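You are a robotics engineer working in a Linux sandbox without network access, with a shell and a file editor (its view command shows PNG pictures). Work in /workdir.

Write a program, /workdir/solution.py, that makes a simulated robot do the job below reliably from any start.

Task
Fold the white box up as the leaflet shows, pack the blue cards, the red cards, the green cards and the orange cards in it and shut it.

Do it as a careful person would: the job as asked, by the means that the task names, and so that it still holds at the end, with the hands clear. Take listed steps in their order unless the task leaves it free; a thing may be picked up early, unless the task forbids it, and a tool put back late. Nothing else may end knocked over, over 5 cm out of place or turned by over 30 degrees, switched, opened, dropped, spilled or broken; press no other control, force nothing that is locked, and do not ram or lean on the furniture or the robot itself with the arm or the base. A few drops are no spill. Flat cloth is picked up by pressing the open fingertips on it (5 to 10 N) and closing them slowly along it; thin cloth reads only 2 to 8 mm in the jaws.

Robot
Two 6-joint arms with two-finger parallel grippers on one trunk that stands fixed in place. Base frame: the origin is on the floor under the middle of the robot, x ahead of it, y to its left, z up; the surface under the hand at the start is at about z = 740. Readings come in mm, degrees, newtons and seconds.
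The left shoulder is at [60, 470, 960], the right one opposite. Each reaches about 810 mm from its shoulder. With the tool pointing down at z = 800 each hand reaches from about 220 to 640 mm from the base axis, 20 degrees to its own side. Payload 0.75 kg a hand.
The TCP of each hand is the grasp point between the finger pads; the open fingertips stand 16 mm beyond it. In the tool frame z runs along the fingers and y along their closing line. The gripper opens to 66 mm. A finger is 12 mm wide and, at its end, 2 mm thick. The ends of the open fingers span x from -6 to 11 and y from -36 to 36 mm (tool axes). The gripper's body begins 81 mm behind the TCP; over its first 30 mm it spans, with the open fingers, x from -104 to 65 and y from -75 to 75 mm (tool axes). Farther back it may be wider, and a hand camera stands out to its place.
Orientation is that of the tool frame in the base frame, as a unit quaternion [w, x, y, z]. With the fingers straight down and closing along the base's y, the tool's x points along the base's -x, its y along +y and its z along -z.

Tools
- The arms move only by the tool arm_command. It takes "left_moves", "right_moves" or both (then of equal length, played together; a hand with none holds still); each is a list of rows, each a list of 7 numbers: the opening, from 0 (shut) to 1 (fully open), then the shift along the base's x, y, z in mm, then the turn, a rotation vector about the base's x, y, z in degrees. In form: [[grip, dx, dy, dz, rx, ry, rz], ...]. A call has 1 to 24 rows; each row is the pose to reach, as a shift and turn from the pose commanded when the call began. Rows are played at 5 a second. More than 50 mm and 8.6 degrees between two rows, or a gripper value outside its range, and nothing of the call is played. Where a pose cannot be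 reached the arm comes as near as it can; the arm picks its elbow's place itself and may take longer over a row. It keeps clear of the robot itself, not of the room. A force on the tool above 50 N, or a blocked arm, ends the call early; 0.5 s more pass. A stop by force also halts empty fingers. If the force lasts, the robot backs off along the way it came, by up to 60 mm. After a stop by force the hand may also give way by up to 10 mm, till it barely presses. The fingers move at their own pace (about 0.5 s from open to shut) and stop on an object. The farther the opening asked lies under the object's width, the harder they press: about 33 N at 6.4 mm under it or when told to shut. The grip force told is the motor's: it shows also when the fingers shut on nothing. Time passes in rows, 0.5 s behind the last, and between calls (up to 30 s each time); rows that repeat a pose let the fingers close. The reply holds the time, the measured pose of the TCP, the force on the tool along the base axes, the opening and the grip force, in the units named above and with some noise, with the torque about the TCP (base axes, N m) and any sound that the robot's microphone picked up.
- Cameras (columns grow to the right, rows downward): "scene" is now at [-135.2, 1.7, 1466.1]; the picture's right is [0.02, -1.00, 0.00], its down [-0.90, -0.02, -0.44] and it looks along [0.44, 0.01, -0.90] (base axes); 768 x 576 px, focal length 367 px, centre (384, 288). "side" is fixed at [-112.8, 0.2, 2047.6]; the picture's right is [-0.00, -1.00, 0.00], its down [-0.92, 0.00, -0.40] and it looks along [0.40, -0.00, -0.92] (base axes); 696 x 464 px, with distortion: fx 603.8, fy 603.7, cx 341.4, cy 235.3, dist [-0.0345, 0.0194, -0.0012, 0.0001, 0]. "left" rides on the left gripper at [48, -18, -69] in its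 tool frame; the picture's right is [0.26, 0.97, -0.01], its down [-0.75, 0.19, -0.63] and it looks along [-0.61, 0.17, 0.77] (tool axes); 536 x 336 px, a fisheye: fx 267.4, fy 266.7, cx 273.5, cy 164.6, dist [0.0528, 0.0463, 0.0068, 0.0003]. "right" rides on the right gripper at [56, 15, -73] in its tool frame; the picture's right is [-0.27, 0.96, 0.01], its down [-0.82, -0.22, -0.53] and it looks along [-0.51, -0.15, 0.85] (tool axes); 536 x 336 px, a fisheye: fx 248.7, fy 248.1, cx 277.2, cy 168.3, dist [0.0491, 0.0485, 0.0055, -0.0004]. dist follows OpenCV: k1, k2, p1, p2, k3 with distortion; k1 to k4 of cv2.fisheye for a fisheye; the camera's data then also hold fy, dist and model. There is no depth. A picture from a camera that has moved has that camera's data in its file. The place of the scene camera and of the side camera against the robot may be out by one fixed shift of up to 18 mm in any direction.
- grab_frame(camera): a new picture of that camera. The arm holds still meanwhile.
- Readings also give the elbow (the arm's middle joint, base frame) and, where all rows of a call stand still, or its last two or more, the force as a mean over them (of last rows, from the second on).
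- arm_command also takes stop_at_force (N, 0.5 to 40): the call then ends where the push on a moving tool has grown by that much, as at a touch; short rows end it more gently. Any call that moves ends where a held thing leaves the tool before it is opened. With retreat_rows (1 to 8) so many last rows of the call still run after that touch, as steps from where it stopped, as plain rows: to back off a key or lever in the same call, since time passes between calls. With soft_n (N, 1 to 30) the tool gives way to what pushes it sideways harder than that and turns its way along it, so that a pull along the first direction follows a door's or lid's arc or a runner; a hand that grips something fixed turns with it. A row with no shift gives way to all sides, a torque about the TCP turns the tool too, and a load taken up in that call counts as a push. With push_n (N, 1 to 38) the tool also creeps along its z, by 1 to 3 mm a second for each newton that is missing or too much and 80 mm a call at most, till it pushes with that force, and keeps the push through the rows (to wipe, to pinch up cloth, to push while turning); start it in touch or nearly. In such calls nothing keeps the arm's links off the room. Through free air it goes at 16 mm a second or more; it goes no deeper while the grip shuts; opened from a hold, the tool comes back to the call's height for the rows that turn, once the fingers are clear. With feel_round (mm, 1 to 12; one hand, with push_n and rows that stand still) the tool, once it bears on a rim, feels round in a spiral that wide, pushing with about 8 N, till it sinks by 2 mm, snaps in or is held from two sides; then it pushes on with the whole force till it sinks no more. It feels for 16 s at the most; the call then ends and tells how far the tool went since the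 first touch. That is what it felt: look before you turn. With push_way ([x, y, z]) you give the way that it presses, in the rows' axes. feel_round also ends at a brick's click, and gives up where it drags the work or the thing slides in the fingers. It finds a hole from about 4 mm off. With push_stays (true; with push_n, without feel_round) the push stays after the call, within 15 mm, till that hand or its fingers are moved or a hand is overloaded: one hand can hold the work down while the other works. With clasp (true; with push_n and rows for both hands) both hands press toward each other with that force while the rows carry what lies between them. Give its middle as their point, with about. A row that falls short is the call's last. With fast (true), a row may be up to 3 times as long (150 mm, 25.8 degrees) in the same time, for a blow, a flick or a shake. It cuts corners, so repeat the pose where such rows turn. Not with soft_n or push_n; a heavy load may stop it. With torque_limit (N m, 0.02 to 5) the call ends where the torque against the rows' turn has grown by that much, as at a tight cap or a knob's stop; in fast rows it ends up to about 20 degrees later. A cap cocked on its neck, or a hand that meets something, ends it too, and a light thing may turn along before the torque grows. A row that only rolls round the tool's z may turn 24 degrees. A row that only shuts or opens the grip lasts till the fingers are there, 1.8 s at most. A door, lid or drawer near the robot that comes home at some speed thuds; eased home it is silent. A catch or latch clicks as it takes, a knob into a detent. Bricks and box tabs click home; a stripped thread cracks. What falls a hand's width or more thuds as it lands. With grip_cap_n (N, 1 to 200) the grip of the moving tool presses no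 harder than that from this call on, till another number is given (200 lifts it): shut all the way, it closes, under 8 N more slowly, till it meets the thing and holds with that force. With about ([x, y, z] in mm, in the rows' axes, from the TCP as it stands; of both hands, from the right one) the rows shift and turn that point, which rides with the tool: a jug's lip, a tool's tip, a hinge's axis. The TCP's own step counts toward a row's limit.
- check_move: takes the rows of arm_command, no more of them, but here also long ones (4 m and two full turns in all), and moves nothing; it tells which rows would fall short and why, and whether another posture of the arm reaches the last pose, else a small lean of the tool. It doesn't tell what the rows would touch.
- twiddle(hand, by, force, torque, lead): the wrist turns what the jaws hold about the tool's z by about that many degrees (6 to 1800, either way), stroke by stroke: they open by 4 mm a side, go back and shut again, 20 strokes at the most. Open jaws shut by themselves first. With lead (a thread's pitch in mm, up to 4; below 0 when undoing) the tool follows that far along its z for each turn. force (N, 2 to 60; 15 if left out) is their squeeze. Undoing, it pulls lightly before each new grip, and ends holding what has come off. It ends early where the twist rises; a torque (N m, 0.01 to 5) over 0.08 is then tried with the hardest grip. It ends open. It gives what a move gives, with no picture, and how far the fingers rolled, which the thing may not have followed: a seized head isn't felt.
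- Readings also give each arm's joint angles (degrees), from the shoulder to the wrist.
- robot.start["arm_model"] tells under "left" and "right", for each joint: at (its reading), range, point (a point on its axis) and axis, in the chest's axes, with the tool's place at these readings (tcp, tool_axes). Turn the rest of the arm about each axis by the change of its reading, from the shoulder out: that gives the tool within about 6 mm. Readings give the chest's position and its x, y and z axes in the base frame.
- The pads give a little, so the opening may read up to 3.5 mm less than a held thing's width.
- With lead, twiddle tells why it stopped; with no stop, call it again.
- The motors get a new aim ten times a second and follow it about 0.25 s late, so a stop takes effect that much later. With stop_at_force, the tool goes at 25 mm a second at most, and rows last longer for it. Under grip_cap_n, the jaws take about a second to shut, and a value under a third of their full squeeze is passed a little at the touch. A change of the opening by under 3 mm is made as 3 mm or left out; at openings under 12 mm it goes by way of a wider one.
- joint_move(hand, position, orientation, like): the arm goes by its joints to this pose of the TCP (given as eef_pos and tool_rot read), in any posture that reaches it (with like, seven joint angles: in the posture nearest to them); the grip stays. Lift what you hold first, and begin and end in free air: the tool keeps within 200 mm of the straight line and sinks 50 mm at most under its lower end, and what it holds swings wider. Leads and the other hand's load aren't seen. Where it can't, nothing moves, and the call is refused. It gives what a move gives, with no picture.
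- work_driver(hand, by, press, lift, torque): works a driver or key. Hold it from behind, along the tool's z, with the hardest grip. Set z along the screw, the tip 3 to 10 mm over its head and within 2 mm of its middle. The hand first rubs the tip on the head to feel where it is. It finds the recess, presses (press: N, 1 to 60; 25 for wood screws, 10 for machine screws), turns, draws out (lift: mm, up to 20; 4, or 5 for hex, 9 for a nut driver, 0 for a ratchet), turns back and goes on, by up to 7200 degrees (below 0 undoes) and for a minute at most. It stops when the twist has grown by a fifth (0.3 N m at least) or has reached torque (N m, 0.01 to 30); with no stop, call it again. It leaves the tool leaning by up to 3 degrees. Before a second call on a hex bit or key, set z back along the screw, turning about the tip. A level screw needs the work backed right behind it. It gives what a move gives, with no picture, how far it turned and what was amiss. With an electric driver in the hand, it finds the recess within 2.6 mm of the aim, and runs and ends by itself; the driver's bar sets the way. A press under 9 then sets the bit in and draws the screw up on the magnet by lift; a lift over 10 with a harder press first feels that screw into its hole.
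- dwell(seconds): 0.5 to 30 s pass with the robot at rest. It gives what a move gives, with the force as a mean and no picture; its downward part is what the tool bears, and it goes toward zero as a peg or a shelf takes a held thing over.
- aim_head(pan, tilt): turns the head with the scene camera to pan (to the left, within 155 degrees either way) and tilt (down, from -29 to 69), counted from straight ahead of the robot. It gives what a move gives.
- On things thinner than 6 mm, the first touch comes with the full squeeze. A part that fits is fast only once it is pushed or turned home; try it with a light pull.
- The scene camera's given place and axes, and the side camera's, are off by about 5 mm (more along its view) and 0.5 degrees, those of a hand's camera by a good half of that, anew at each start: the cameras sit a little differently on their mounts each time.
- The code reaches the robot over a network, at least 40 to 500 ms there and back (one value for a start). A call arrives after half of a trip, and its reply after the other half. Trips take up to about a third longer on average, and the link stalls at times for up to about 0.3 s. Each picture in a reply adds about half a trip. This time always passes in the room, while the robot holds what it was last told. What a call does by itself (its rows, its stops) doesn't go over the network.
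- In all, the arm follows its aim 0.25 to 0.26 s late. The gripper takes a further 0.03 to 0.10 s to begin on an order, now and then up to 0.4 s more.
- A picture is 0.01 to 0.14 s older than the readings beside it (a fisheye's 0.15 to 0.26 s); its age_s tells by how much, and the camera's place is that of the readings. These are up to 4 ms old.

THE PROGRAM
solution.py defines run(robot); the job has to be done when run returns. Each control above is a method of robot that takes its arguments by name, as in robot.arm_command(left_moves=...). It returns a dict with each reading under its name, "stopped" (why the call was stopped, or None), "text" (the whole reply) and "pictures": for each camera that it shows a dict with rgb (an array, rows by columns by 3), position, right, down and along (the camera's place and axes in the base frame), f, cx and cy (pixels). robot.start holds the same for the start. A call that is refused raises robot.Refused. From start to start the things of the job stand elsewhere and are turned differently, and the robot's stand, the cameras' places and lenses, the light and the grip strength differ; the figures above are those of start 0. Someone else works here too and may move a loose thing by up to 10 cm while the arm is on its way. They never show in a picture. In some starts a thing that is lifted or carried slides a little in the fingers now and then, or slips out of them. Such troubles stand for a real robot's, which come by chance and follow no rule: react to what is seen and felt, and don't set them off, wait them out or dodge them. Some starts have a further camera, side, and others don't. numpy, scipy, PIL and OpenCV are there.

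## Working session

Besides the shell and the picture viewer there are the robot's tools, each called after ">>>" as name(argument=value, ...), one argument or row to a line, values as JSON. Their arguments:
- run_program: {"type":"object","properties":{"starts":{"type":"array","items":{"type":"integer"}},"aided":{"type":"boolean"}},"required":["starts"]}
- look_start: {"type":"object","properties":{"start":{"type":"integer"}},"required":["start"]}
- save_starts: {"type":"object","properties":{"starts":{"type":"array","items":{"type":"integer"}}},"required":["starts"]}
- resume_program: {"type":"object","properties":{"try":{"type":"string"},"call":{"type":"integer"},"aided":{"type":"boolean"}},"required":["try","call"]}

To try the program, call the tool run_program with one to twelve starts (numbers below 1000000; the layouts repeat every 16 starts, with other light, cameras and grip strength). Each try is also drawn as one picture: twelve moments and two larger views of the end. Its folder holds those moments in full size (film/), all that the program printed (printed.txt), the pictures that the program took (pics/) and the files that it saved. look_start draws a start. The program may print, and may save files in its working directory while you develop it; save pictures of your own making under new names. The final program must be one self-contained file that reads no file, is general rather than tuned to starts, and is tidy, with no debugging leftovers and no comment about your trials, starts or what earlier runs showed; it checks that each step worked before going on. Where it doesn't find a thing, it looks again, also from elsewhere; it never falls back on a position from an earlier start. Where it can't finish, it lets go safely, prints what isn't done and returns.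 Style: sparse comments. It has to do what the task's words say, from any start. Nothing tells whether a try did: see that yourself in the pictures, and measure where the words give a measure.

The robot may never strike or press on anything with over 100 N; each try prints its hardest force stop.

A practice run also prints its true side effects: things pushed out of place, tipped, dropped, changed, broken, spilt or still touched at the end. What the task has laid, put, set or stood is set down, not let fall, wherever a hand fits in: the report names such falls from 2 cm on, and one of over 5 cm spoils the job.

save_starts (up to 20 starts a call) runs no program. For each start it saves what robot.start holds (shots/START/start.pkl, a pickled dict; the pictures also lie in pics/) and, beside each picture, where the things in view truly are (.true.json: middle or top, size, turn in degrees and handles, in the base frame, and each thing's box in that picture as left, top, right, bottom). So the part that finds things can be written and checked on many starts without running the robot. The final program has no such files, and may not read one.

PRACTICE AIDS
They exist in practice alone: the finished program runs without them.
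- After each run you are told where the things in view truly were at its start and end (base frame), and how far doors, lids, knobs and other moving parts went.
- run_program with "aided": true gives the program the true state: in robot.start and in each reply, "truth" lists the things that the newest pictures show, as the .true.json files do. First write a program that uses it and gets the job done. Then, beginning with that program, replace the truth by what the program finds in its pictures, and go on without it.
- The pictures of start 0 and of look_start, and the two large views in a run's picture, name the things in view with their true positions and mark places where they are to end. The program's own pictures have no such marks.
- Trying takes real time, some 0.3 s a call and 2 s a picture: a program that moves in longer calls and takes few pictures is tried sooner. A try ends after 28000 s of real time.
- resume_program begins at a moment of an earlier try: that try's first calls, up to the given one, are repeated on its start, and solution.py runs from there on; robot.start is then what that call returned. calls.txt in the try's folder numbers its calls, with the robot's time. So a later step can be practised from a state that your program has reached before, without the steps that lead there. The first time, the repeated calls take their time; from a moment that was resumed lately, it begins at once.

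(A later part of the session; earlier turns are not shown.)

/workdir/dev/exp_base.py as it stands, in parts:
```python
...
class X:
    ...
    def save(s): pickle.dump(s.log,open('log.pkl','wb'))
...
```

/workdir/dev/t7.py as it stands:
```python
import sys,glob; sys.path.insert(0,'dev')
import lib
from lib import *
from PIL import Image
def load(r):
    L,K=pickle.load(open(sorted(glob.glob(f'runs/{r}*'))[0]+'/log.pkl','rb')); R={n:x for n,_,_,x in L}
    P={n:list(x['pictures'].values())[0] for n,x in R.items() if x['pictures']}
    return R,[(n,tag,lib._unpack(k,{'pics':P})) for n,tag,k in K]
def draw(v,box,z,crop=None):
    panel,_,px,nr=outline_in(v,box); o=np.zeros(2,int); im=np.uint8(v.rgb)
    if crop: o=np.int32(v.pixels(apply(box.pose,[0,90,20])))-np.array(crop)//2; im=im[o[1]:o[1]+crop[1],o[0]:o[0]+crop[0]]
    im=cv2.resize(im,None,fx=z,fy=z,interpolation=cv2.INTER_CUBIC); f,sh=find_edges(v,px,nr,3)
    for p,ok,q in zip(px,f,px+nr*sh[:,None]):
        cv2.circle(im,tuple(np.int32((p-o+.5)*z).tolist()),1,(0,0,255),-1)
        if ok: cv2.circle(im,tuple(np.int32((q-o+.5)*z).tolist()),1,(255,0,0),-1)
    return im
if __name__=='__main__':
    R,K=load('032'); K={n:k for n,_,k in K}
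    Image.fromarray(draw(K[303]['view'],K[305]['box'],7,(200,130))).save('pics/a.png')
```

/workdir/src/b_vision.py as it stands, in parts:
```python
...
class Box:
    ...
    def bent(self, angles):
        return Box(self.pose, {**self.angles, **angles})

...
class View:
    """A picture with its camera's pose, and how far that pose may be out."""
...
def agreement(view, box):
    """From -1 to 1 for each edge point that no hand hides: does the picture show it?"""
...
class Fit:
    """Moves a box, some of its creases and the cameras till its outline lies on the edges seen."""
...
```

>>> run_program(
  starts=[32,17,20,22,28,29,30,31],
  aided=true,
)

```text
start 32: the program ran to its end; ended at 1200 s after 579 calls; force stops 0; side effects: none; picture: runs/064_start32/film.png
truly, at the start (base frame, mm): white box middle [396.0, -119.0, 742.0], turned -13.0 degrees; blue cards middle [296.0, -354.0, 750.0], turned 15.0 degrees; white box inside top [396.0, -117.0, 743.0], turned -13.0 degrees; red cards middle [373.0, 264.0, 750.0], turned -36.0 degrees; green cards middle [515.0, -391.0, 750.0], turned -160.0 degrees; orange cards middle [445.0, 348.0, 750.0], turned 169.0 degrees; white box left lid wing middle [327.0, 114.0, 742.0], turned to 0.0 degrees (shut 90.0, open 0.0); white box left back ear middle [293.0, 14.0, 742.0], turned to 0.0 degrees (shut 90.0, open 0.0); white box lid middle [444.0, 83.0, 742.0], turned to 0.0 degrees (shut 90.0, open 0.0); white box back wall middle [420.0, -16.0, 742.0], turned to -0.0 degrees (shut 90.0, open 0.0); white box lid flap middle [466.0, 177.0, 742.0], turned to 0.0 degrees (shut 90.0, open 0.0); white box left side middle [268.0, -89.0, 742.0], turned to 0.0 degrees (shut 90.0, open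 0.0); white box right lid wing middle [562.0, 58.0, 742.0], turned to 0.0 degrees (shut 90.0, open 0.0); white box left front ear middle [243.0, -193.0, 742.0], turned to -0.0 degrees (shut 90.0, open 0.0); white box right back ear middle [548.0, -46.0, 742.0], turned to 0.0 degrees (shut 90.0, open 0.0); white box front wall middle [371.0, -222.0, 742.0], turned to -0.0 degrees (shut 90.0, open 0.0)
truly, at the end (base frame, mm): white box middle [404.0, -33.0, 742.0], turned -1.0 degrees; blue cards middle [363.0, -29.0, 753.0], turned -91.0 degrees; white box inside top [404.0, -31.0, 743.0], turned -1.0 degrees; red cards middle [443.0, -29.0, 753.0], turned 87.0 degrees; green cards middle [444.0, -31.0, 772.0], turned -91.0 degrees; orange cards middle [362.0, -26.0, 772.0], turned -92.0 degrees; white box left front ear middle [325.0, -110.0, 767.0], turned to 89.6 degrees (shut 90.0, open 0.0); white box wall top middle [403.0, -112.0, 791.0], turned to 88.2 degrees (shut 90.0, open 0.0); white box front wall middle [403.0, -115.0, 767.0], turned to 89.4 degrees (shut 90.0, open 0.0); white box inner wall middle [403.0, -108.0, 767.0], turned to 90.9 degrees (shut 90.0, open 0.0); white box lid flap middle [403.0, -103.0, 769.0], turned to 86.4 degrees (shut 90.0, open 0.0); white box left back ear middle [327.0, 47.0, 767.0], turned to 89.5 degrees (shut 90.0, open 0.0); white box left side middle [298.0, -31.0, 767.0], turned to 89.3 degrees (shut 90.0, open 0.0); white box back wall middle [406.0, 50.0, 767.0], turned to 87.5 degrees (shut 90.0, open 0.0); white box left lid wing middle [302.0, -27.0, 771.0], turned to 89.5 degrees (shut 90.0, open 0.0); white box lid middle [405.0, -26.0, 790.0], turned to 93.3 degrees (shut 90.0, open 0.0)
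truly, parts that move: white box left lid wing turns from 90 (shut) to 0 (open) degrees: 0 at the start, 0 to 172 on the way, 89.5 at the end; white box left back ear turns from 90 (shut) to 0 (open) degrees: 0 at the start, -20.2 to 172 on the way, 89.5 at the end; white box lid turns from 90 (shut) to 0 (open) degrees: 0 at the start, -0.5 to 93.3 on the way, 93.3 at the end; white box back wall turns from 90 (shut) to 0 (open) degrees: -0 at the start, -0.3 to 90.6 on the way, 87.5 at the end; white box lid flap turns from 90 (shut) to 0 (open) degrees: 0 at the start, 0 to 121.1 on the way, 86.4 at the end; white box left side turns from 90 (shut) to 0 (open) degrees: 0 at the start, 0 to 136.6 on the way, 89.3 at the end; white box right lid wing turns from 90 (shut) to 0 (open) degrees: 0 at the start, 0 to 172 on the way, 87.9 at the end; white box left front ear turns from 90 (shut) to 0 (open) degrees: -0 at the start, -3.7 to 172 on the way, 89.6 at the end
DONE

start 17: the program ran to its end; ended at 966 s after 507 calls; force stops 0; side effects: none; picture: runs/064_start17/film.png
truly, at the start (base frame, mm): white box middle [463.0, -114.0, 746.0], turned 6.0 degrees; blue cards middle [418.0, 276.0, 753.0], turned -55.0 degrees; white box inside top [463.0, -112.0, 748.0], turned 6.0 degrees; red cards middle [442.0, -388.0, 753.0], turned 84.0 degrees; green cards middle [610.0, 339.0, 753.0], turned -167.0 degrees; orange cards middle [533.0, -365.0, 753.0], turned -89.0 degrees; white box left front ear middle [344.0, -234.0, 746.0], turned to -0.0 degrees (shut 90.0, open 0.0); white box front wall middle [474.0, -219.0, 746.0], turned to -0.0 degrees (shut 90.0, open 0.0); white box wall top middle [477.0, -247.0, 746.0], turned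 to -0.0 degrees (shut 90.0, open 0.0); white box inner wall middle [480.0, -274.0, 746.0], turned to -0.0 degrees (shut 90.0, open 0.0); white box left side middle [333.0, -128.0, 746.0], turned to 0.0 degrees (shut 90.0, open 0.0); white box left lid wing middle [320.0, 83.0, 746.0], turned to 0.0 degrees (shut 90.0, open 0.0); white box right front ear middle [605.0, -206.0, 746.0], turned to -0.0 degrees (shut 90.0, open 0.0); white box left back ear middle [322.0, -22.0, 746.0], turned to 0.0 degrees (shut 90.0, open 0.0); white box back wall middle [452.0, -8.0, 746.0], turned to -0.0 degrees (shut 90.0, open 0.0); white box right side middle [593.0, -100.0, 746.0], turned to 0.0 degrees (shut 90.0, open 0.0)
truly, at the end (base frame, mm): white box middle [406.0, -23.0, 746.0], turned 0.0 degrees; blue cards middle [359.0, -20.0, 756.0], turned 88.0 degrees; white box inside top [406.0, -21.0, 748.0], turned 0.0 degrees; red cards middle [444.0, -19.0, 756.0], turned -90.0 degrees; green cards middle [443.0, -15.0, 773.0], turned 90.0 degrees; orange cards middle [361.0, -24.0, 773.0], turned 92.0 degrees; white box left front ear middle [329.0, -101.0, 771.0], turned to 89.6 degrees (shut 90.0, open 0.0); white box wall top middle [406.0, -101.0, 795.0], turned to 86.5 degrees (shut 90.0, open 0.0); white box front wall middle [406.0, -104.0, 771.0], turned to 89.4 degrees (shut 90.0, open 0.0); white box inner wall middle [406.0, -97.0, 771.0], turned to 92.6 degrees (shut 90.0, open 0.0); white box lid flap middle [406.0, -93.0, 774.0], turned to 86.7 degrees (shut 90.0, open 0.0); white box left back ear middle [326.0, 55.0, 771.0], turned to 89.5 degrees (shut 90.0, open 0.0); white box right front ear middle [484.0, -101.0, 771.0], turned to 89.6 degrees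 (shut 90.0, open 0.0); white box back wall middle [405.0, 60.0, 771.0], turned to 87.5 degrees (shut 90.0, open 0.0); white box left side middle [299.0, -23.0, 771.0], turned to 89.3 degrees (shut 90.0, open 0.0); white box left lid wing middle [304.0, -19.0, 776.0], turned to 89.9 degrees (shut 90.0, open 0.0)
truly, parts that move: white box left front ear turns from 90 (shut) to 0 (open) degrees: -0 at the start, -2.9 to 172 on the way, 89.6 at the end; white box front wall turns from 90 (shut) to 0 (open) degrees: -0 at the start, -0 to 91.5 on the way, 89.4 at the end; white box wall top turns from 90 (shut) to 0 (open) degrees: -0 at the start, -0 to 156.2 on the way, 86.5 at the end; white box inner wall turns from 90 (shut) to 0 (open) degrees: -0 at the start, -0 to 108.7 on the way, 92.6 at the end; white box left side turns from 90 (shut) to 0 (open) degrees: 0 at the start, 0 to 136.5 on the way, 89.3 at the end; white box left lid wing turns from 90 (shut) to 0 (open) degrees: 0 at the start, -0.6 to 172 on the way, 89.9 at the end; white box right front ear turns from 90 (shut) to 0 (open) degrees: -0 at the start, -1.1 to 172 on the way, 89.6 at the end; white box left back ear turns from 90 (shut) to 0 (open) degrees: 0 at the start, -13.2 to 172 on the way, 89.5 at the end
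DONE

start 20: the program ran to its end; ended at 1007 s after 524 calls; force stops 0; side effects: none; picture: runs/064_start20/film.png
truly, at the start (base frame, mm): white box middle [426.0, 64.0, 740.0], turned 176.0 degrees; blue cards middle [304.0, -374.0, 748.0], turned 161.0 degrees; white box inside top [426.0, 63.0, 742.0], turned 176.0 degrees; red cards middle [570.0, 404.0, 748.0], turned -108.0 degrees; green cards middle [307.0, 354.0, 748.0], turned -109.0 degrees; orange cards middle [437.0, -316.0, 748.0], turned -20.0 degrees; white box right back ear middle [288.0, -32.0, 740.0], turned to 0.0 degrees (shut 90.0, open 0.0); white box right lid wing middle [291.0, -137.0, 740.0], turned to 0.0 degrees (shut 90.0, open 0.0); white box back wall middle [419.0, -42.0, 740.0], turned to -0.0 degrees (shut 90.0, open 0.0); white box lid middle [412.0, -143.0, 740.0], turned to 0.0 degrees (shut 90.0, open 0.0); white box right side middle [295.0, 73.0, 740.0], turned to 0.0 degrees (shut 90.0, open 0.0); white box lid flap middle [405.0, -239.0, 740.0], turned to 0.0 degrees (shut 90.0, open 0.0); white box left lid wing middle [532.0, -154.0, 740.0], turned to 0.0 degrees (shut 90.0, open 0.0); white box left back ear middle [550.0, -50.0, 740.0], turned to 0.0 degrees (shut 90.0, open 0.0); white box right front ear middle [303.0, 181.0, 740.0], turned to -0.0 degrees (shut 90.0, open 0.0); white box front wall middle [434.0, 170.0, 740.0], turned to -0.0 degrees (shut 90.0, open 0.0)
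truly, at the end (base frame, mm): white box middle [402.0, 29.0, 740.0], turned 180.0 degrees; blue cards middle [359.0, 21.0, 751.0], turned 90.0 degrees; white box inside top [402.0, 27.0, 742.0], turned 180.0 degrees; red cards middle [441.0, 25.0, 751.0], turned 89.0 degrees; green cards middle [441.0, 26.0, 768.0], turned 90.0 degrees; orange cards middle [357.0, 21.0, 768.0], turned -90.0 degrees; white box right front ear middle [325.0, 108.0, 765.0], turned to 89.6 degrees (shut 90.0, open 0.0); white box wall top middle [402.0, 107.0, 789.0], turned to 87.9 degrees (shut 90.0, open 0.0); white box front wall middle [402.0, 111.0, 765.0], turned to 89.4 degrees (shut 90.0, open 0.0); white box inner wall middle [402.0, 104.0, 766.0], turned to 91.2 degrees (shut 90.0, open 0.0); white box lid flap middle [402.0, 99.0, 766.0], turned to 86.1 degrees (shut 90.0, open 0.0); white box right back ear middle [322.0, -49.0, 765.0], turned to 89.6 degrees (shut 90.0, open 0.0); white box left front ear middle [480.0, 107.0, 765.0], turned to 89.6 degrees (shut 90.0, open 0.0); white box right side middle [295.0, 29.0, 765.0], turned to 89.4 degrees (shut 90.0, open 0.0); white box back wall middle [402.0, -54.0, 765.0], turned to 87.6 degrees (shut 90.0, open 0.0); white box right lid wing middle [300.0, 25.0, 769.0], turned to 90.0 degrees (shut 90.0, open 0.0)
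truly, parts that move: white box right back ear turns from 90 (shut) to 0 (open) degrees: 0 at the start, -13.7 to 172 on the way, 89.6 at the end; white box right lid wing turns from 90 (shut) to 0 (open) degrees: 0 at the start, 0 to 172 on the way, 90 at the end; white box back wall turns from 90 (shut) to 0 (open) degrees: -0 at the start, -0.5 to 90.6 on the way, 87.6 at the end; white box lid turns from 90 (shut) to 0 (open) degrees: 0 at the start, -0.5 to 93.6 on the way, 93.6 at the end; white box right side turns from 90 (shut) to 0 (open) degrees: 0 at the start, 0 to 137.1 on the way, 89.4 at the end; white box lid flap turns from 90 (shut) to 0 (open) degrees: 0 at the start, 0 to 126.9 on the way, 86.1 at the end; white box left lid wing turns from 90 (shut) to 0 (open) degrees: 0 at the start, 0 to 172 on the way, 87.8 at the end; white box left back ear turns from 90 (shut) to 0 (open) degrees: 0 at the start, -8.6 to 172 on the way, 89.6 at the end
DONE

start 22: the program ran to its end; ended at 1080 s after 595 calls; force stops 0; side effects: none; picture: runs/064_start22/film.png
truly, at the start (base frame, mm): white box middle [486.0, -121.0, 745.0], turned 8.0 degrees; blue cards middle [617.0, -347.0, 754.0], turned 105.0 degrees; white box inside top [485.0, -119.0, 747.0], turned 8.0 degrees; red cards middle [426.0, -471.0, 754.0], turned 65.0 degrees; green cards middle [419.0, 417.0, 754.0], turned -64.0 degrees; orange cards middle [379.0, 284.0, 754.0], turned 67.0 degrees; white box left front ear middle [370.0, -245.0, 745.0], turned to -0.0 degrees (shut 90.0, open 0.0); white box left side middle [356.0, -138.0, 745.0], turned to 0.0 degrees (shut 90.0, open 0.0); white box left lid wing middle [338.0, 72.0, 745.0], turned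 to 0.0 degrees (shut 90.0, open 0.0); white box front wall middle [500.0, -226.0, 745.0], turned to -0.0 degrees (shut 90.0, open 0.0); white box lid flap middle [445.0, 181.0, 745.0], turned to 0.0 degrees (shut 90.0, open 0.0); white box wall top middle [504.0, -254.0, 745.0], turned to -0.0 degrees (shut 90.0, open 0.0); white box lid middle [458.0, 85.0, 745.0], turned to 0.0 degrees (shut 90.0, open 0.0); white box inner wall middle [507.0, -281.0, 745.0], turned to -0.0 degrees (shut 90.0, open 0.0); white box left back ear middle [342.0, -33.0, 745.0], turned to 0.0 degrees (shut 90.0, open 0.0); white box back wall middle [471.0, -15.0, 745.0], turned to -0.0 degrees (shut 90.0, open 0.0)
truly, at the end (base frame, mm): white box middle [404.0, -35.0, 745.0], turned -2.0 degrees; blue cards middle [360.0, -32.0, 757.0], turned 88.0 degrees; white box inside top [404.0, -33.0, 747.0], turned -2.0 degrees; green cards middle [444.0, -27.0, 776.0], turned 89.0 degrees; orange cards middle [362.0, -21.0, 776.0], turned -92.0 degrees; white box left front ear middle [324.0, -111.0, 770.0], turned to 89.6 degrees (shut 90.0, open 0.0); white box wall top middle [402.0, -113.0, 795.0], turned to 83.4 degrees (shut 90.0, open 0.0); white box front wall middle [402.0, -117.0, 770.0], turned to 89.4 degrees (shut 90.0, open 0.0); white box inner wall middle [402.0, -110.0, 771.0], turned to 95.7 degrees (shut 90.0, open 0.0); white box lid flap middle [402.0, -105.0, 770.0], turned to 85.9 degrees (shut 90.0, open 0.0); white box left back ear middle [327.0, 46.0, 770.0], turned to 89.5 degrees (shut 90.0, open 0.0); white box right front ear middle [479.0, -115.0, 770.0], turned to 89.6 degrees (shut 90.0, open 0.0); white box left side middle [297.0, -32.0, 770.0],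 turned to 89.4 degrees (shut 90.0, open 0.0); white box left lid wing middle [302.0, -28.0, 774.0], turned to 89.6 degrees (shut 90.0, open 0.0); white box back wall middle [406.0, 48.0, 770.0], turned to 87.6 degrees (shut 90.0, open 0.0); white box lid middle [404.0, -28.0, 793.0], turned to 93.8 degrees (shut 90.0, open 0.0)
truly, parts that move: white box left front ear turns from 90 (shut) to 0 (open) degrees: -0 at the start, -4 to 172 on the way, 89.6 at the end; white box left side turns from 90 (shut) to 0 (open) degrees: 0 at the start, -0.9 to 137.3 on the way, 89.4 at the end; white box left lid wing turns from 90 (shut) to 0 (open) degrees: 0 at the start, -1.2 to 172 on the way, 89.6 at the end; white box front wall turns from 90 (shut) to 0 (open) degrees: -0 at the start, -0 to 91.5 on the way, 89.4 at the end; white box lid flap turns from 90 (shut) to 0 (open) degrees: 0 at the start, 0 to 127.2 on the way, 85.9 at the end; white box wall top turns from 90 (shut) to 0 (open) degrees: -0 at the start, -0 to 156.4 on the way, 83.4 at the end; white box lid turns from 90 (shut) to 0 (open) degrees: 0 at the start, -0.5 to 93.8 on the way, 93.8 at the end; white box inner wall turns from 90 (shut) to 0 (open) degrees: -0 at the start, -0 to 119.1 on the way, 95.7 at the end
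packing the orange cards: the orange cards were moved
packing the orange cards: the orange cards were moved
DONE

start 28: the program ran to its end; ended at 1076 s after 575 calls; force stops 0; side effects: none; picture: runs/064_start28/film.png
truly, at the start (base frame, mm): white box middle [401.0, -1.0, 742.0], turned 7.0 degrees; blue cards middle [533.0, 396.0, 749.0], turned 81.0 degrees; white box inside top [401.0, 0.0, 743.0], turned 7.0 degrees; red cards middle [432.0, -282.0, 749.0], turned 126.0 degrees; green cards middle [311.0, 411.0, 749.0], turned -127.0 degrees; orange cards middle [641.0, -221.0, 749.0], turned -64.0 degrees; white box lid middle [374.0, 204.0, 742.0], turned to 0.0 degrees (shut 90.0, open 0.0); white box left front ear middle [285.0, -125.0, 742.0], turned to -0.0 degrees (shut 90.0, open 0.0); white box front wall middle [415.0, -107.0, 742.0], turned to -0.0 degrees (shut 90.0, open 0.0); white box wall top middle [418.0, -134.0, 742.0], turned to -0.0 degrees (shut 90.0, open 0.0); white box inner wall middle [422.0, -162.0, 742.0], turned to -0.0 degrees (shut 90.0, open 0.0); white box back wall middle [387.0, 104.0, 742.0], turned to -0.0 degrees (shut 90.0, open 0.0); white box lid flap middle [362.0, 300.0, 742.0], turned to 0.0 degrees (shut 90.0, open 0.0); white box left lid wing middle [254.0, 192.0, 742.0], turned to 0.0 degrees (shut 90.0, open 0.0); white box left side middle [271.0, -18.0, 742.0], turned to 0.0 degrees (shut 90.0, open 0.0); white box right lid wing middle [494.0, 223.0, 742.0], turned to 0.0 degrees (shut 90.0, open 0.0)
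truly, at the end (base frame, mm): white box middle [406.0, -27.0, 742.0], turned 0.0 degrees; blue cards middle [364.0, -18.0, 752.0], turned 89.0 degrees; white box inside top [406.0, -25.0, 743.0], turned 0.0 degrees; red cards middle [446.0, -20.0, 752.0], turned -90.0 degrees; green cards middle [445.0, -20.0, 769.0], turned -90.0 degrees; orange cards middle [363.0, -21.0, 769.0], turned 90.0 degrees; white box left front ear middle [328.0, -105.0, 766.0], turned to 89.6 degrees (shut 90.0, open 0.0); white box wall top middle [406.0, -106.0, 790.0], turned to 92.4 degrees (shut 90.0, open 0.0); white box front wall middle [406.0, -109.0, 766.0], turned to 89.4 degrees (shut 90.0, open 0.0); white box inner wall middle [406.0, -102.0, 766.0], turned to 86.8 degrees (shut 90.0, open 0.0); white box lid flap middle [406.0, -97.0, 768.0], turned to 86.1 degrees (shut 90.0, open 0.0); white box left back ear middle [327.0, 52.0, 766.0], turned to 89.4 degrees (shut 90.0, open 0.0); white box right front ear middle [483.0, -105.0, 766.0], turned to 89.6 degrees (shut 90.0, open 0.0); white box left side middle [299.0, -27.0, 766.0], turned to 89.4 degrees (shut 90.0, open 0.0); white box left lid wing middle [303.0, -23.0, 770.0], turned to 88.5 degrees (shut 90.0, open 0.0); white box back wall middle [406.0, 56.0, 766.0], turned to 87.5 degrees (shut 90.0, open 0.0)
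truly, parts that move: white box lid turns from 90 (shut) to 0 (open) degrees: 0 at the start, 0 to 93.6 on the way, 93.6 at the end; white box left front ear turns from 90 (shut) to 0 (open) degrees: -0 at the start, -4.2 to 172 on the way, 89.6 at the end; white box front wall turns from 90 (shut) to 0 (open) degrees: -0 at the start, -0 to 91.6 on the way, 89.4 at the end; white box wall top turns from 90 (shut) to 0 (open) degrees: -0 at the start, -0 to 157.6 on the way, 92.4 at the end; white box inner wall turns from 90 (shut) to 0 (open) degrees: -0 at the start, -0 to 108.8 on the way, 86.8 at the end; white box back wall turns from 90 (shut) to 0 (open) degrees: -0 at the start, -0.2 to 90.5 on the way, 87.5 at the end; white box lid flap turns from 90 (shut) to 0 (open) degrees: 0 at the start, 0 to 124.2 on the way, 86.1 at the end; white box left lid wing turns from 90 (shut) to 0 (open) degrees: 0 at the start, 0 to 172 on the way, 88.5 at the end
shutting the lid: the flap did not go in
DONE

start 29: the program ran to its end; ended at 1198 s after 568 calls; force stops 0; side effects: none; picture: runs/064_start29/film.png
truly, at the start (base frame, mm): white box middle [459.0, -86.0, 737.0], turned -2.0 degrees; blue cards middle [580.0, 426.0, 745.0], turned 0.0 degrees; white box inside top [459.0, -84.0, 739.0], turned -2.0 degrees; red cards middle [684.0, -368.0, 745.0], turned -60.0 degrees; green cards middle [380.0, -359.0, 745.0], turned -142.0 degrees; orange cards middle [468.0, 308.0, 745.0], turned 147.0 degrees; white box left front ear middle [325.0, -189.0, 737.0], turned to -0.0 degrees (shut 90.0, open 0.0); white box left side middle [328.0, -82.0, 737.0], turned to 0.0 degrees (shut 90.0, open 0.0); white box front wall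 middle [456.0, -192.0, 737.0], turned to -0.0 degrees (shut 90.0, open 0.0); white box wall top middle [455.0, -220.0, 737.0], turned to -0.0 degrees (shut 90.0, open 0.0); white box inner wall middle [455.0, -247.0, 737.0], turned to -0.0 degrees (shut 90.0, open 0.0); white box left back ear middle [331.0, 24.0, 737.0], turned to 0.0 degrees (shut 90.0, open 0.0); white box left lid wing middle [345.0, 128.0, 737.0], turned to 0.0 degrees (shut 90.0, open 0.0); white box back wall middle [462.0, 20.0, 737.0], turned to -0.0 degrees (shut 90.0, open 0.0); white box lid middle [465.0, 121.0, 737.0], turned to 0.0 degrees (shut 90.0, open 0.0); white box right front ear middle [587.0, -197.0, 737.0], turned to -0.0 degrees (shut 90.0, open 0.0)
truly, at the end (base frame, mm): white box middle [414.0, -33.0, 737.0], turned 0.0 degrees; blue cards middle [372.0, -23.0, 748.0], turned -91.0 degrees; white box inside top [414.0, -31.0, 739.0], turned 0.0 degrees; red cards middle [455.0, -25.0, 748.0], turned 89.0 degrees; green cards middle [453.0, -26.0, 766.0], turned 90.0 degrees; orange cards middle [372.0, -24.0, 766.0], turned -91.0 degrees; white box left front ear middle [336.0, -111.0, 761.0], turned to 89.6 degrees (shut 90.0, open 0.0); white box wall top middle [413.0, -111.0, 786.0], turned to 90.0 degrees (shut 90.0, open 0.0); white box front wall middle [413.0, -114.0, 762.0], turned to 89.4 degrees (shut 90.0, open 0.0); white box inner wall middle [413.0, -107.0, 762.0], turned to 89.1 degrees (shut 90.0, open 0.0); white box lid flap middle [413.0, -103.0, 761.0], turned to 85.3 degrees (shut 90.0, open 0.0); white box left back ear middle [335.0, 46.0, 761.0], turned to 89.5 degrees (shut 90.0, open 0.0); white box left side middle [307.0, -32.0, 762.0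], turned to 90.4 degrees (shut 90.0, open 0.0); white box right front ear middle [491.0, -111.0, 762.0], turned to 89.6 degrees (shut 90.0, open 0.0); white box left lid wing middle [312.0, -28.0, 764.0], turned to 90.8 degrees (shut 90.0, open 0.0); white box back wall middle [414.0, 50.0, 762.0], turned to 87.6 degrees (shut 90.0, open 0.0)
truly, parts that move: white box left front ear turns from 90 (shut) to 0 (open) degrees: -0 at the start, -5.2 to 172 on the way, 89.6 at the end; white box left side turns from 90 (shut) to 0 (open) degrees: 0 at the start, -0.9 to 137.7 on the way, 90.4 at the end; white box front wall turns from 90 (shut) to 0 (open) degrees: -0 at the start, -0 to 91.5 on the way, 89.4 at the end; white box wall top turns from 90 (shut) to 0 (open) degrees: -0 at the start, -0 to 153 on the way, 90 at the end; white box inner wall turns from 90 (shut) to 0 (open) degrees: -0 at the start, -0 to 105.2 on the way, 89.1 at the end; white box left back ear turns from 90 (shut) to 0 (open) degrees: 0 at the start, -12.8 to 172 on the way, 89.5 at the end; white box left lid wing turns from 90 (shut) to 0 (open) degrees: 0 at the start, -1.7 to 172 on the way, 90.8 at the end; white box back wall turns from 90 (shut) to 0 (open) degrees: -0 at the start, -0.3 to 90.6 on the way, 87.6 at the end
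shutting the lid: the flap did not go in
DONE

start 30: the program ran to its end; ended at 1027 s after 501 calls; force stops 0; side effects: none; picture: runs/064_start30/film.png
truly, at the start (base frame, mm): white box middle [425.0, -101.0, 748.0], turned -5.0 degrees; blue cards middle [399.0, 328.0, 757.0], turned 85.0 degrees; white box inside top [425.0, -100.0, 750.0], turned -5.0 degrees; red cards middle [622.0, 289.0, 757.0], turned -141.0 degrees; green cards middle [274.0, -397.0, 757.0], turned -91.0 degrees; orange cards middle [496.0, -389.0, 757.0], turned 33.0 degrees; white box left lid wing middle [325.0, 119.0, 748.0], turned to 0.0 degrees (shut 90.0, open 0.0); white box left back ear middle [305.0, 16.0, 748.0], turned to 0.0 degrees (shut 90.0, open 0.0); white box front wall middle [415.0, -207.0, 748.0], turned to -0.0 degrees (shut 90.0, open 0.0); white box wall top middle [413.0, -235.0, 748.0], turned to -0.0 degrees (shut 90.0, open 0.0); white box inner wall middle [410.0, -262.0, 748.0], turned to -0.0 degrees (shut 90.0, open 0.0); white box lid middle [445.0, 105.0, 748.0], turned to 0.0 degrees (shut 90.0, open 0.0); white box left front ear middle [285.0, -196.0, 748.0], turned to -0.0 degrees (shut 90.0, open 0.0); white box back wall middle [435.0, 4.0, 748.0], turned to -0.0 degrees (shut 90.0, open 0.0); white box left side middle [295.0, -89.0, 748.0], turned to 0.0 degrees (shut 90.0, open 0.0); white box lid flap middle [454.0, 201.0, 748.0], turned to 0.0 degrees (shut 90.0, open 0.0)
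truly, at the end (base frame, mm): white box middle [401.0, -29.0, 748.0], turned -1.0 degrees; blue cards middle [360.0, -20.0, 760.0], turned 89.0 degrees; white box inside top [401.0, -27.0, 750.0], turned -1.0 degrees; red cards middle [439.0, -16.0, 760.0], turned 89.0 degrees; green cards middle [438.0, -24.0, 779.0], turned 89.0 degrees; orange cards middle [361.0, -18.0, 779.0], turned -92.0 degrees; white box left front ear middle [323.0, -106.0, 773.0], turned to 89.6 degrees (shut 90.0, open 0.0); white box wall top middle [400.0, -107.0, 798.0], turned to 85.4 degrees (shut 90.0, open 0.0); white box front wall middle [400.0, -111.0, 773.0], turned to 89.4 degrees (shut 90.0, open 0.0); white box inner wall middle [400.0, -103.0, 774.0], turned to 93.7 degrees (shut 90.0, open 0.0); white box lid flap middle [400.0, -99.0, 774.0], turned to 86.0 degrees (shut 90.0, open 0.0); white box left back ear middle [323.0, 51.0, 773.0], turned to 89.4 degrees (shut 90.0, open 0.0); white box right front ear middle [478.0, -108.0, 773.0], turned to 89.6 degrees (shut 90.0, open 0.0); white box left side middle [295.0, -27.0, 773.0], turned to 89.8 degrees (shut 90.0, open 0.0); white box left lid wing middle [299.0, -23.0, 777.0], turned to 90.2 degrees (shut 90.0, open 0.0); white box back wall middle [402.0, 54.0, 773.0], turned to 87.5 degrees (shut 90.0, open 0.0)
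truly, parts that move: white box left lid wing turns from 90 (shut) to 0 (open) degrees: 0 at the start, 0 to 172 on the way, 90.2 at the end; white box left back ear turns from 90 (shut) to 0 (open) degrees: 0 at the start, -10.3 to 172 on the way, 89.4 at the end; white box front wall turns from 90 (shut) to 0 (open) degrees: -0 at the start, -0 to 91.5 on the way, 89.4 at the end; white box wall top turns from 90 (shut) to 0 (open) degrees: -0 at the start, -0 to 157.2 on the way, 85.4 at the end; white box inner wall turns from 90 (shut) to 0 (open) degrees: -0 at the start, -0 to 110.8 on the way, 93.7 at the end; white box lid turns from 90 (shut) to 0 (open) degrees: 0 at the start, -0.5 to 93.8 on the way, 93.8 at the end; white box left front ear turns from 90 (shut) to 0 (open) degrees: -0 at the start, -6.9 to 172 on the way, 89.6 at the end; white box back wall turns from 90 (shut) to 0 (open) degrees: -0 at the start, -0.2 to 90.6 on the way, 87.5 at the end
DONE

start 31: the program ran to its end; ended at 1115 s after 587 calls; force stops 0; side effects: none; picture: runs/064_start31/film.png
truly, at the start (base frame, mm): white box middle [443.0, -23.0, 744.0], turned 11.0 degrees; blue cards middle [389.0, 352.0, 752.0], turned 121.0 degrees; white box inside top [442.0, -22.0, 746.0], turned 11.0 degrees; red cards middle [663.0, -284.0, 752.0], turned -17.0 degrees; green cards middle [408.0, -383.0, 752.0], turned -88.0 degrees; orange cards middle [526.0, 308.0, 752.0], turned 2.0 degrees; white box lid middle [404.0, 180.0, 744.0], turned to 0.0 degrees (shut 90.0, open 0.0); white box back wall middle [423.0, 81.0, 744.0], turned to -0.0 degrees (shut 90.0, open 0.0); white box left lid wing middle [285.0, 161.0, 744.0], turned to 0.0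 degrees (shut 90.0, open 0.0); white box lid flap middle [386.0, 275.0, 744.0], turned to 0.0 degrees (shut 90.0, open 0.0); white box left back ear middle [294.0, 56.0, 744.0], turned to 0.0 degrees (shut 90.0, open 0.0); white box right lid wing middle [522.0, 206.0, 744.0], turned to 0.0 degrees (shut 90.0, open 0.0); white box left front ear middle [334.0, -153.0, 744.0], turned to -0.0 degrees (shut 90.0, open 0.0); white box right back ear middle [552.0, 105.0, 744.0], turned to 0.0 degrees (shut 90.0, open 0.0); white box left side middle [314.0, -48.0, 744.0], turned to 0.0 degrees (shut 90.0, open 0.0); white box front wall middle [462.0, -128.0, 744.0], turned to -0.0 degrees (shut 90.0, open 0.0)
truly, at the end (base frame, mm): white box middle [403.0, -27.0, 744.0], turned 1.0 degrees; blue cards middle [359.0, -20.0, 755.0], turned 91.0 degrees; white box inside top [403.0, -26.0, 746.0], turned 1.0 degrees; red cards middle [443.0, -25.0, 755.0], turned 92.0 degrees; green cards middle [441.0, -23.0, 772.0], turned 90.0 degrees; orange cards middle [363.0, -18.0, 772.0], turned -88.0 degrees; white box left front ear middle [327.0, -107.0, 769.0], turned to 89.6 degrees (shut 90.0, open 0.0); white box wall top middle [405.0, -106.0, 793.0], turned to 91.0 degrees (shut 90.0, open 0.0); white box front wall middle [405.0, -109.0, 769.0], turned to 89.4 degrees (shut 90.0, open 0.0); white box inner wall middle [404.0, -102.0, 769.0], turned to 88.2 degrees (shut 90.0, open 0.0); white box lid flap middle [404.0, -98.0, 769.0], turned to 85.8 degrees (shut 90.0, open 0.0); white box left back ear middle [322.0, 50.0, 769.0], turned to 89.6 degrees (shut 90.0, open 0.0); white box right front ear middle [482.0, -104.0, 769.0], turned to 89.6 degrees (shut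 90.0, open 0.0); white box left side middle [296.0, -29.0, 769.0], turned to 89.5 degrees (shut 90.0, open 0.0); white box left lid wing middle [301.0, -25.0, 772.0], turned to 90.3 degrees (shut 90.0, open 0.0); white box back wall middle [401.0, 55.0, 769.0], turned to 87.7 degrees (shut 90.0, open 0.0)
truly, parts that move: white box lid turns from 90 (shut) to 0 (open) degrees: 0 at the start, -0.5 to 94 on the way, 94 at the end; white box back wall turns from 90 (shut) to 0 (open) degrees: -0 at the start, -0.6 to 90.6 on the way, 87.7 at the end; white box left lid wing turns from 90 (shut) to 0 (open) degrees: 0 at the start, 0 to 172 on the way, 90.3 at the end; white box lid flap turns from 90 (shut) to 0 (open) degrees: 0 at the start, 0 to 124.7 on the way, 85.8 at the end; white box left back ear turns from 90 (shut) to 0 (open) degrees: 0 at the start, -21.5 to 172 on the way, 89.6 at the end; white box right lid wing turns from 90 (shut) to 0 (open) degrees: 0 at the start, 0 to 172 on the way, 87.8 at the end; white box left front ear turns from 90 (shut) to 0 (open) degrees: -0 at the start, -5.4 to 172 on the way, 89.6 at the end; white box right back ear turns from 90 (shut) to 0 (open) degrees: 0 at the start, -9.3 to 172 on the way, 89.7 at the end
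shutting the lid: the flap did not go in
shutting the lid: the flap did not go in
DONE
```

```bash
cd /workdir && W=170 ./lg 'TROUBLE|AGAIN|CKPT (shut)|DONE|Trace'
```

```text
## runs/064_start17 07:21
506 == CKPT shutting t=961 | 
507 DONE
## runs/064_start20 07:21
523 == CKPT shutting t=1002 | 
524 DONE
## runs/064_start22 07:21
506 TROUBLE packing the orange cards the orange cards were moved | 
510 AGAIN packing the orange cards
519 TROUBLE packing the orange cards the orange cards were moved | 
523 AGAIN packing the orange cards
594 == CKPT shutting t=1075 | 
595 DONE
## runs/064_start28 07:21
536 TROUBLE shutting the lid the flap did not go in | 
545 AGAIN shutting the lid
574 == CKPT shutting t=1071 | 
575 DONE
## runs/064_start29 07:21
544 TROUBLE shutting the lid the flap did not go in | 
553 AGAIN shutting the lid
567 == CKPT shutting t=1193 | 
568 DONE
## runs/064_start30 07:21
500 == CKPT shutting t=1022 | 
501 DONE
## runs/064_start31 07:21
537 TROUBLE shutting the lid the flap did not go in | 
546 AGAIN shutting the lid
563 TROUBLE shutting the lid the flap did not go in | 
572 AGAIN shutting the lid
586 == CKPT shutting t=1110 | 
587 DONE
## runs/064_start32 07:21
114 AGAIN folding the near side
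376 AGAIN folding the near wing
578 == CKPT shutting t=1195 | 
579 DONE
```

```bash
cd /workdir; cp -r src src_064; for s in 28 29 31; do echo == $s; sed -n '/CKPT lifting/,$p' runs/064_start$s/log.txt | sed -E 's/ err [-0-9. ]+y[-0-9.]+//; s/inner-[0-9]+//; s/ g[0-9.]+//' | cut -c1-130 | grep -v CKPT; done; echo; for s in 17 20 22 30 32; do sed -n '/CKPT lifting/,$p' runs/064_start$s/log.txt | grep -E 'look|tuck| in ' | head -4 | sed -E 's/ err [-0-9. ]+y[-0-9.]+//; s/inner-[0-9]+//; s/ g[0-9.]+//; s/ [dF]?\([-0-9 ]+\)//g; s/[nf][bf]e\+[0-9]+//g' | tr '\n' ' '; echo; done; grep -E "pried|AGAIN|folded| in " runs/064_start32/log.txt | cut -c1-120; grep -E "inspect" runs/064_start22/log.txt | tail -3
```

```text
== 28
525 ajar (3 36 81) d(3 2 4) F(-4 5 5) | (405 -30 742 -1 0) back=90 Lbe=91 lid=53
529 look [89, 11] top-9 | 
531 tuck (2 -65 110) d(2 -1 2) F(-4 -9 3) | lid=63 flap=95
532 in (4 -70 81) d(4 3 25) F(-9 -15 33) | (406 -28 742 0 0) back=86 inner=87 Lbe=89 lid=80 flap=78 Rbe=89 top=92
536 look [85, 64] top-10 | lid=84 flap=61
536 TROUBLE shutting the lid the flap did not go in | 
545 look [17, -40, 17] top-10  back-13| back=69 lid=49
545 AGAIN shutting the lid
551 ajar (2 35 78) d(2 2 0) F(-4 5 3) | back=84 lid=69
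555 look [92, 10] top-10 | 
557 tuck (3 -65 89) d(3 1 1) F(-5 -8 2) | flap=102
558 in (1 -70 55) d(1 -2 -2) F(0 -4 1) | back=86 lid=80 flap=105
562 look [88, 64] top-10 | Lwing=88 lid=83 flap=92 Rwing=89
566 shut (0 -57 53) d(0 -3 -2) F(1 0 3) | lid=93 flap=86
574 look [88, 79, 62] top-10 | 
575 DONE
== 29
533 ajar (4 35 79) d(4 2 2) F(-5 6 4) | (414 -31 737 0 0) back=91 inner=89 Lbe=92 lid=59
537 look [93, 49] top-8 | 
539 tuck (1 -68 99) d(1 0 3) F(-4 -9 2) | back=89 lid=64 flap=96
540 in (1 -75 58) d(1 -1 1) F(-1 -2 3) | back=87 Lbe=89 lid=84 Rbe=89
544 look [56, 50] top-8  flap-30| flap=92
544 TROUBLE shutting the lid the flap did not go in | 
553 look [91, 83, 82] top-8 | (414 -33 737 0 0) 
553 AGAIN shutting the lid
559 shut (-4 -57 50) d(-4 -3 -5) F(-3 -2 2) | lid=94 flap=86
567 look [83, 82, 75] top-8 | 
568 DONE
== 31
526 ajar (4 35 79) d(4 2 1) F(-3 6 3) | (403 -28 744 1 0) back=91 Lbe=91 lid=58
530 look [95, 59] top-9 | 
532 tuck (3 -67 99) d(3 0 2) F(-5 -8 2) | lid=61 flap=100
533 in (2 -74 55) d(2 -1 -2) F(2 -3 0) | lid=78 flap=103
537 look [48, 73] top-9  flap-32| back=89 lid=83 flap=94
537 TROUBLE shutting the lid the flap did not go in | 
546 look [31, -84, 27] top-9  back-16| back=68 Lbe=89 lid=50 flap=63 Rbe=88
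546 AGAIN shutting the lid
552 ajar (2 34 77) d(2 1 0) F(-4 5 2) | back=85 lid=69
556 look [94, 30] top-9 | 
558 tuck (3 -67 87) d(3 0 1) F(-5 -9 3) | lid=72 flap=98
559 in (2 -71 53) d(2 -2 -3) F(2 -4 1) | back=88 lid=80 flap=104
563 look [45, 72] top-9  flap-32| lid=86 flap=91
563 TROUBLE shutting the lid the flap did not go in | 
572 look [96, 90, 81] top-9 | 
572 AGAIN shutting the lid
578 shut (-3 -55 51) d(-3 -1 -4) F(-2 -1 3) | lid=94 flap=86
586 look [94, 85, 67] top-9 | 
587 DONE

487 look [95, 53] |  489 tuck | back=87 lid=66 flap=95 490 in | back=90 lid=78 flap=104 Rbe=90 494 look [93, 67] | lid=79 flap=96 
504 look [91, 36] |  506 tuck | back=87 lid=68 flap=95 507 in | back=90 lid=77 flap=104 511 look [87, 52] | lid=82 flap=94 
575 look [85, 16] |  577 tuck | lid=62 flap=100 578 in | lid=76 flap=104 582 look [73, 59] | lid=81 flap=95 
481 look [91, 33]  |  483 tuck | lid=59 flap=102 484 in | lid=76 flap=105 488 look [92, 60]  | lid=80 flap=95 
559 look [89, 14] top-6  |  561 tuck | back=86 lid=68 flap=92 562 in | Lbe=89 lid=82 flap=102 Rbe=89 566 look [92, 28] top-6  | Lwing=90 lid=85 flap=92 
75 in (154 -57 1) d(-3 -2 -1) F(31 5 -2) g61.2 | 
79 pried 3 2  (147 -58 28) d(-3 -3 -1) F(24 3 4) g60.3 | Rside=33
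83 folded (68 -57 32) d(1 -2 3) F(9 2 2) g24.2 | Rside=134
97 in (-156 48 0) d(1 -2 -2) F(-23 -8 12) g61.0 | 
101 pried 3 4 6 (-91 32 27) d(62 -18 8) F(0 -1 -3) g57.6 | 
105 folded (-63 44 26) d(5 -6 -2) F(-4 -5 3) g23.6 | 
114 AGAIN folding the near side
119 in (-156 48 0) d(1 -2 -2) F(-21 -4 5) g60.3 | 
125 pried 5 2 6 (-148 48 27) d(1 -2 -3) F(-16 1 0) g59.7 | Lside=35
129 folded (-67 51 31) d(1 1 2) F(-8 -5 6) g23.7 | (420 -79 742 -1 0) Lbe=-4 Lfe=-4 Lside=137
289   !! stopped in row 8 (right hand): the held thing left the tool; the commanded pose is now the []
320 in (141 225 5) d(-5 0 3) F(27 -7 3) g61.3 | 
325 pried 4 9  (76 187 9) d(-64 -38 -13) F(4 -4 -1) g58.3 | Rwing=2
329 folded (64 226 12) d(3 1 4) F(1 1 11) g24.2 | Rwing=172
359 in (-143 216 4) d(2 1 2) F(-23 9 14) g60.4 | Rbe=96
364 pried 4 9 6 (-87 222 30) d(55 7 16) F(1 2 -2) g57.6 | 
368 folded (-62 217 7) d(-1 2 0) F(-6 7 13) g23.9 | 
376 AGAIN folding the near wing
381 in (-143 215 4) d(2 0 2) F(-24 10 14) g60.9 | Rwing=88 Rside=90
389 pried 7 12 6 (-89 219 36) d(51 4 15) F(-4 -2 -3) g58.5 | Lwing=116
393 folded (-59 215 12) d(2 0 5) F(-7 10 18) g24.5 | Lwing=172
406 in (1 322 3) d(1 -4 3) F(-2 23 14) g60.9 | Rbe=92
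414 pried 7 10  (2 317 24) d(2 -4 1) F(-5 25 3) g61.2 | flap=30
418 folded (2 255 28) d(2 1 1) F(-6 10 5) g29.2 | flap=121
562 in (1 -73 55) d(1 0 -2) F(2 -2 2) g60.0 | Lbe=89 lid=82 flap=102 Rbe=89
506 inspect 154 o(-5 -2 1 1) s1.1
519 inspect 153 o(-5 -2 1 1) s1.1
532 inspect 166 o(-5 -2 1 1) s1.2
```

```bash
cd /workdir && cat > dev/t41.py <<'E'
import sys,time,os; sys.path.insert(0,'dev')
from t7 import *
if not os.path.exists('/tmp/free.pkl'):
    C=[]
    for d in sorted(glob.glob('runs/06[1-9]*')):
        r=d[5:]; R,K=load(r)
        if r[:3]<'064':
            P=[k for n,t,k in K if t=='pic']; C.append((r,[(v.data,v.pose,v.pivot,v.doubt) for v in (P[4]['view'],P[5]['view'])],P[4]['box'].pose,P[4]['box'].bent({'back':90,'lid':80,'flap':95}).angles,P[4]['truth']))
        for n,t,k in K:
            if t=='look' and len(k['views'])==2 and k['box'].angles['flap']==95: C.append((r,[(v.data,v.pose,v.pivot,v.doubt) for v in k['views']],k['box'].pose,k['box'].angles,k['truth']))
    pickle.dump(C,open('/tmp/free.pkl','wb'))
ims=[]
for r,V,bp,ang,T in pickle.load(open('/tmp/free.pkl','rb')):
    views=[]
    for data,*rest in V: v=View(data); v.pose,v.pivot,v.doubt=rest; views.append(v)
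    box=Fit(views,Box(bp,ang),(3,3,.01,.01,.01,1),reaches=(5,3,2)).box
    AJ=[{'back':90-s,'lid':l+s,'flap':95} for s in (0,5) for l in range(72,88)]
    b=max(map(box.bent,AJ),key=lambda b:sum((agreement(v,b)+.4).sum() for v in views)); b=Fit(views,b,(3,3,.01,.01,.01,1),{'back':4,'lid':4},(5,3,2)).box
    print(r,[int(T['white box '+n]['now']) for n in('back wall','lid','lid flap')],round(b.angles['back']),round(b.angles['lid']),[(f,[int(agreement(v,b.bent({'flap':f})).sum()) for v in views]) for f in (40,50,55,60,95)])
    ims.append(cv2.resize(draw(views[1],b,1)[::-1,::-1],None,fx=.55,fy=.55,interpolation=cv2.INTER_AREA))
ims+=[ims[0]*0]*(-len(ims)%4)
Image.fromarray(np.vstack([np.hstack(ims[i:i+4]) for i in range(0,len(ims),4)])).save('pics/a.png')
E
python3 dev/t41.py
```

```text
061_start14 [89, 78, 96] 91 79 [(40, [77, 38]), (50, [79, 38]), (55, [83, 38]), (60, [85, 38]), (95, [179, 43])]
062_start15 [86, 79, 49] 88 79 [(40, [188, 20]), (50, [197, 29]), (55, [194, 33]), (60, [158, 34]), (95, [95, 26])]
063_start7 [89, 82, 94] 89 82 [(40, [56, 32]), (50, [58, 32]), (55, [61, 32]), (60, [63, 34]), (95, [128, 36])]
064_start17 [89, 79, 95] 90 79 [(40, [87, 52]), (50, [90, 54]), (55, [91, 55]), (60, [96, 56]), (95, [188, 63])]
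064_start20 [88, 82, 94] 89 81 [(40, [78, 45]), (50, [82, 45]), (55, [83, 45]), (60, [88, 45]), (95, [173, 48])]
064_start22 [89, 81, 95] 90 81 [(40, [67, 46]), (50, [69, 49]), (55, [71, 49]), (60, [73, 49]), (95, [145, 51])]
064_start28 [86, 84, 61] 87 84 [(40, [77, 47]), (50, [89, 51]), (55, [132, 53]), (60, [165, 54]), (95, [86, 51])]
064_start28 [86, 82, 91] 87 82 [(40, [74, 49]), (50, [75, 48]), (55, [78, 48]), (60, [81, 48]), (95, [169, 58])]
064_start29 [86, 84, 91] 87 84 [(40, [80, 61]), (50, [81, 60]), (55, [87, 60]), (60, [104, 61]), (95, [176, 66])]
064_start30 [89, 80, 95] 89 80 [(40, [87, 47]), (50, [90, 47]), (55, [92, 48]), (60, [96, 48]), (95, [188, 56])]
064_start31 [88, 83, 94] 89 83 [(40, [79, 61]), (50, [82, 62]), (55, [85, 62]), (60, [89, 64]), (95, [181, 66])]
064_start31 [86, 85, 91] 87 85 [(40, [72, 61]), (50, [76, 64]), (55, [79, 64]), (60, [84, 64]), (95, [170, 66])]
064_start32 [86, 84, 91] 86 84 [(40, [75, 23]), (50, [77, 24]), (55, [81, 24]), (60, [85, 24]), (95, [174, 26])]
```

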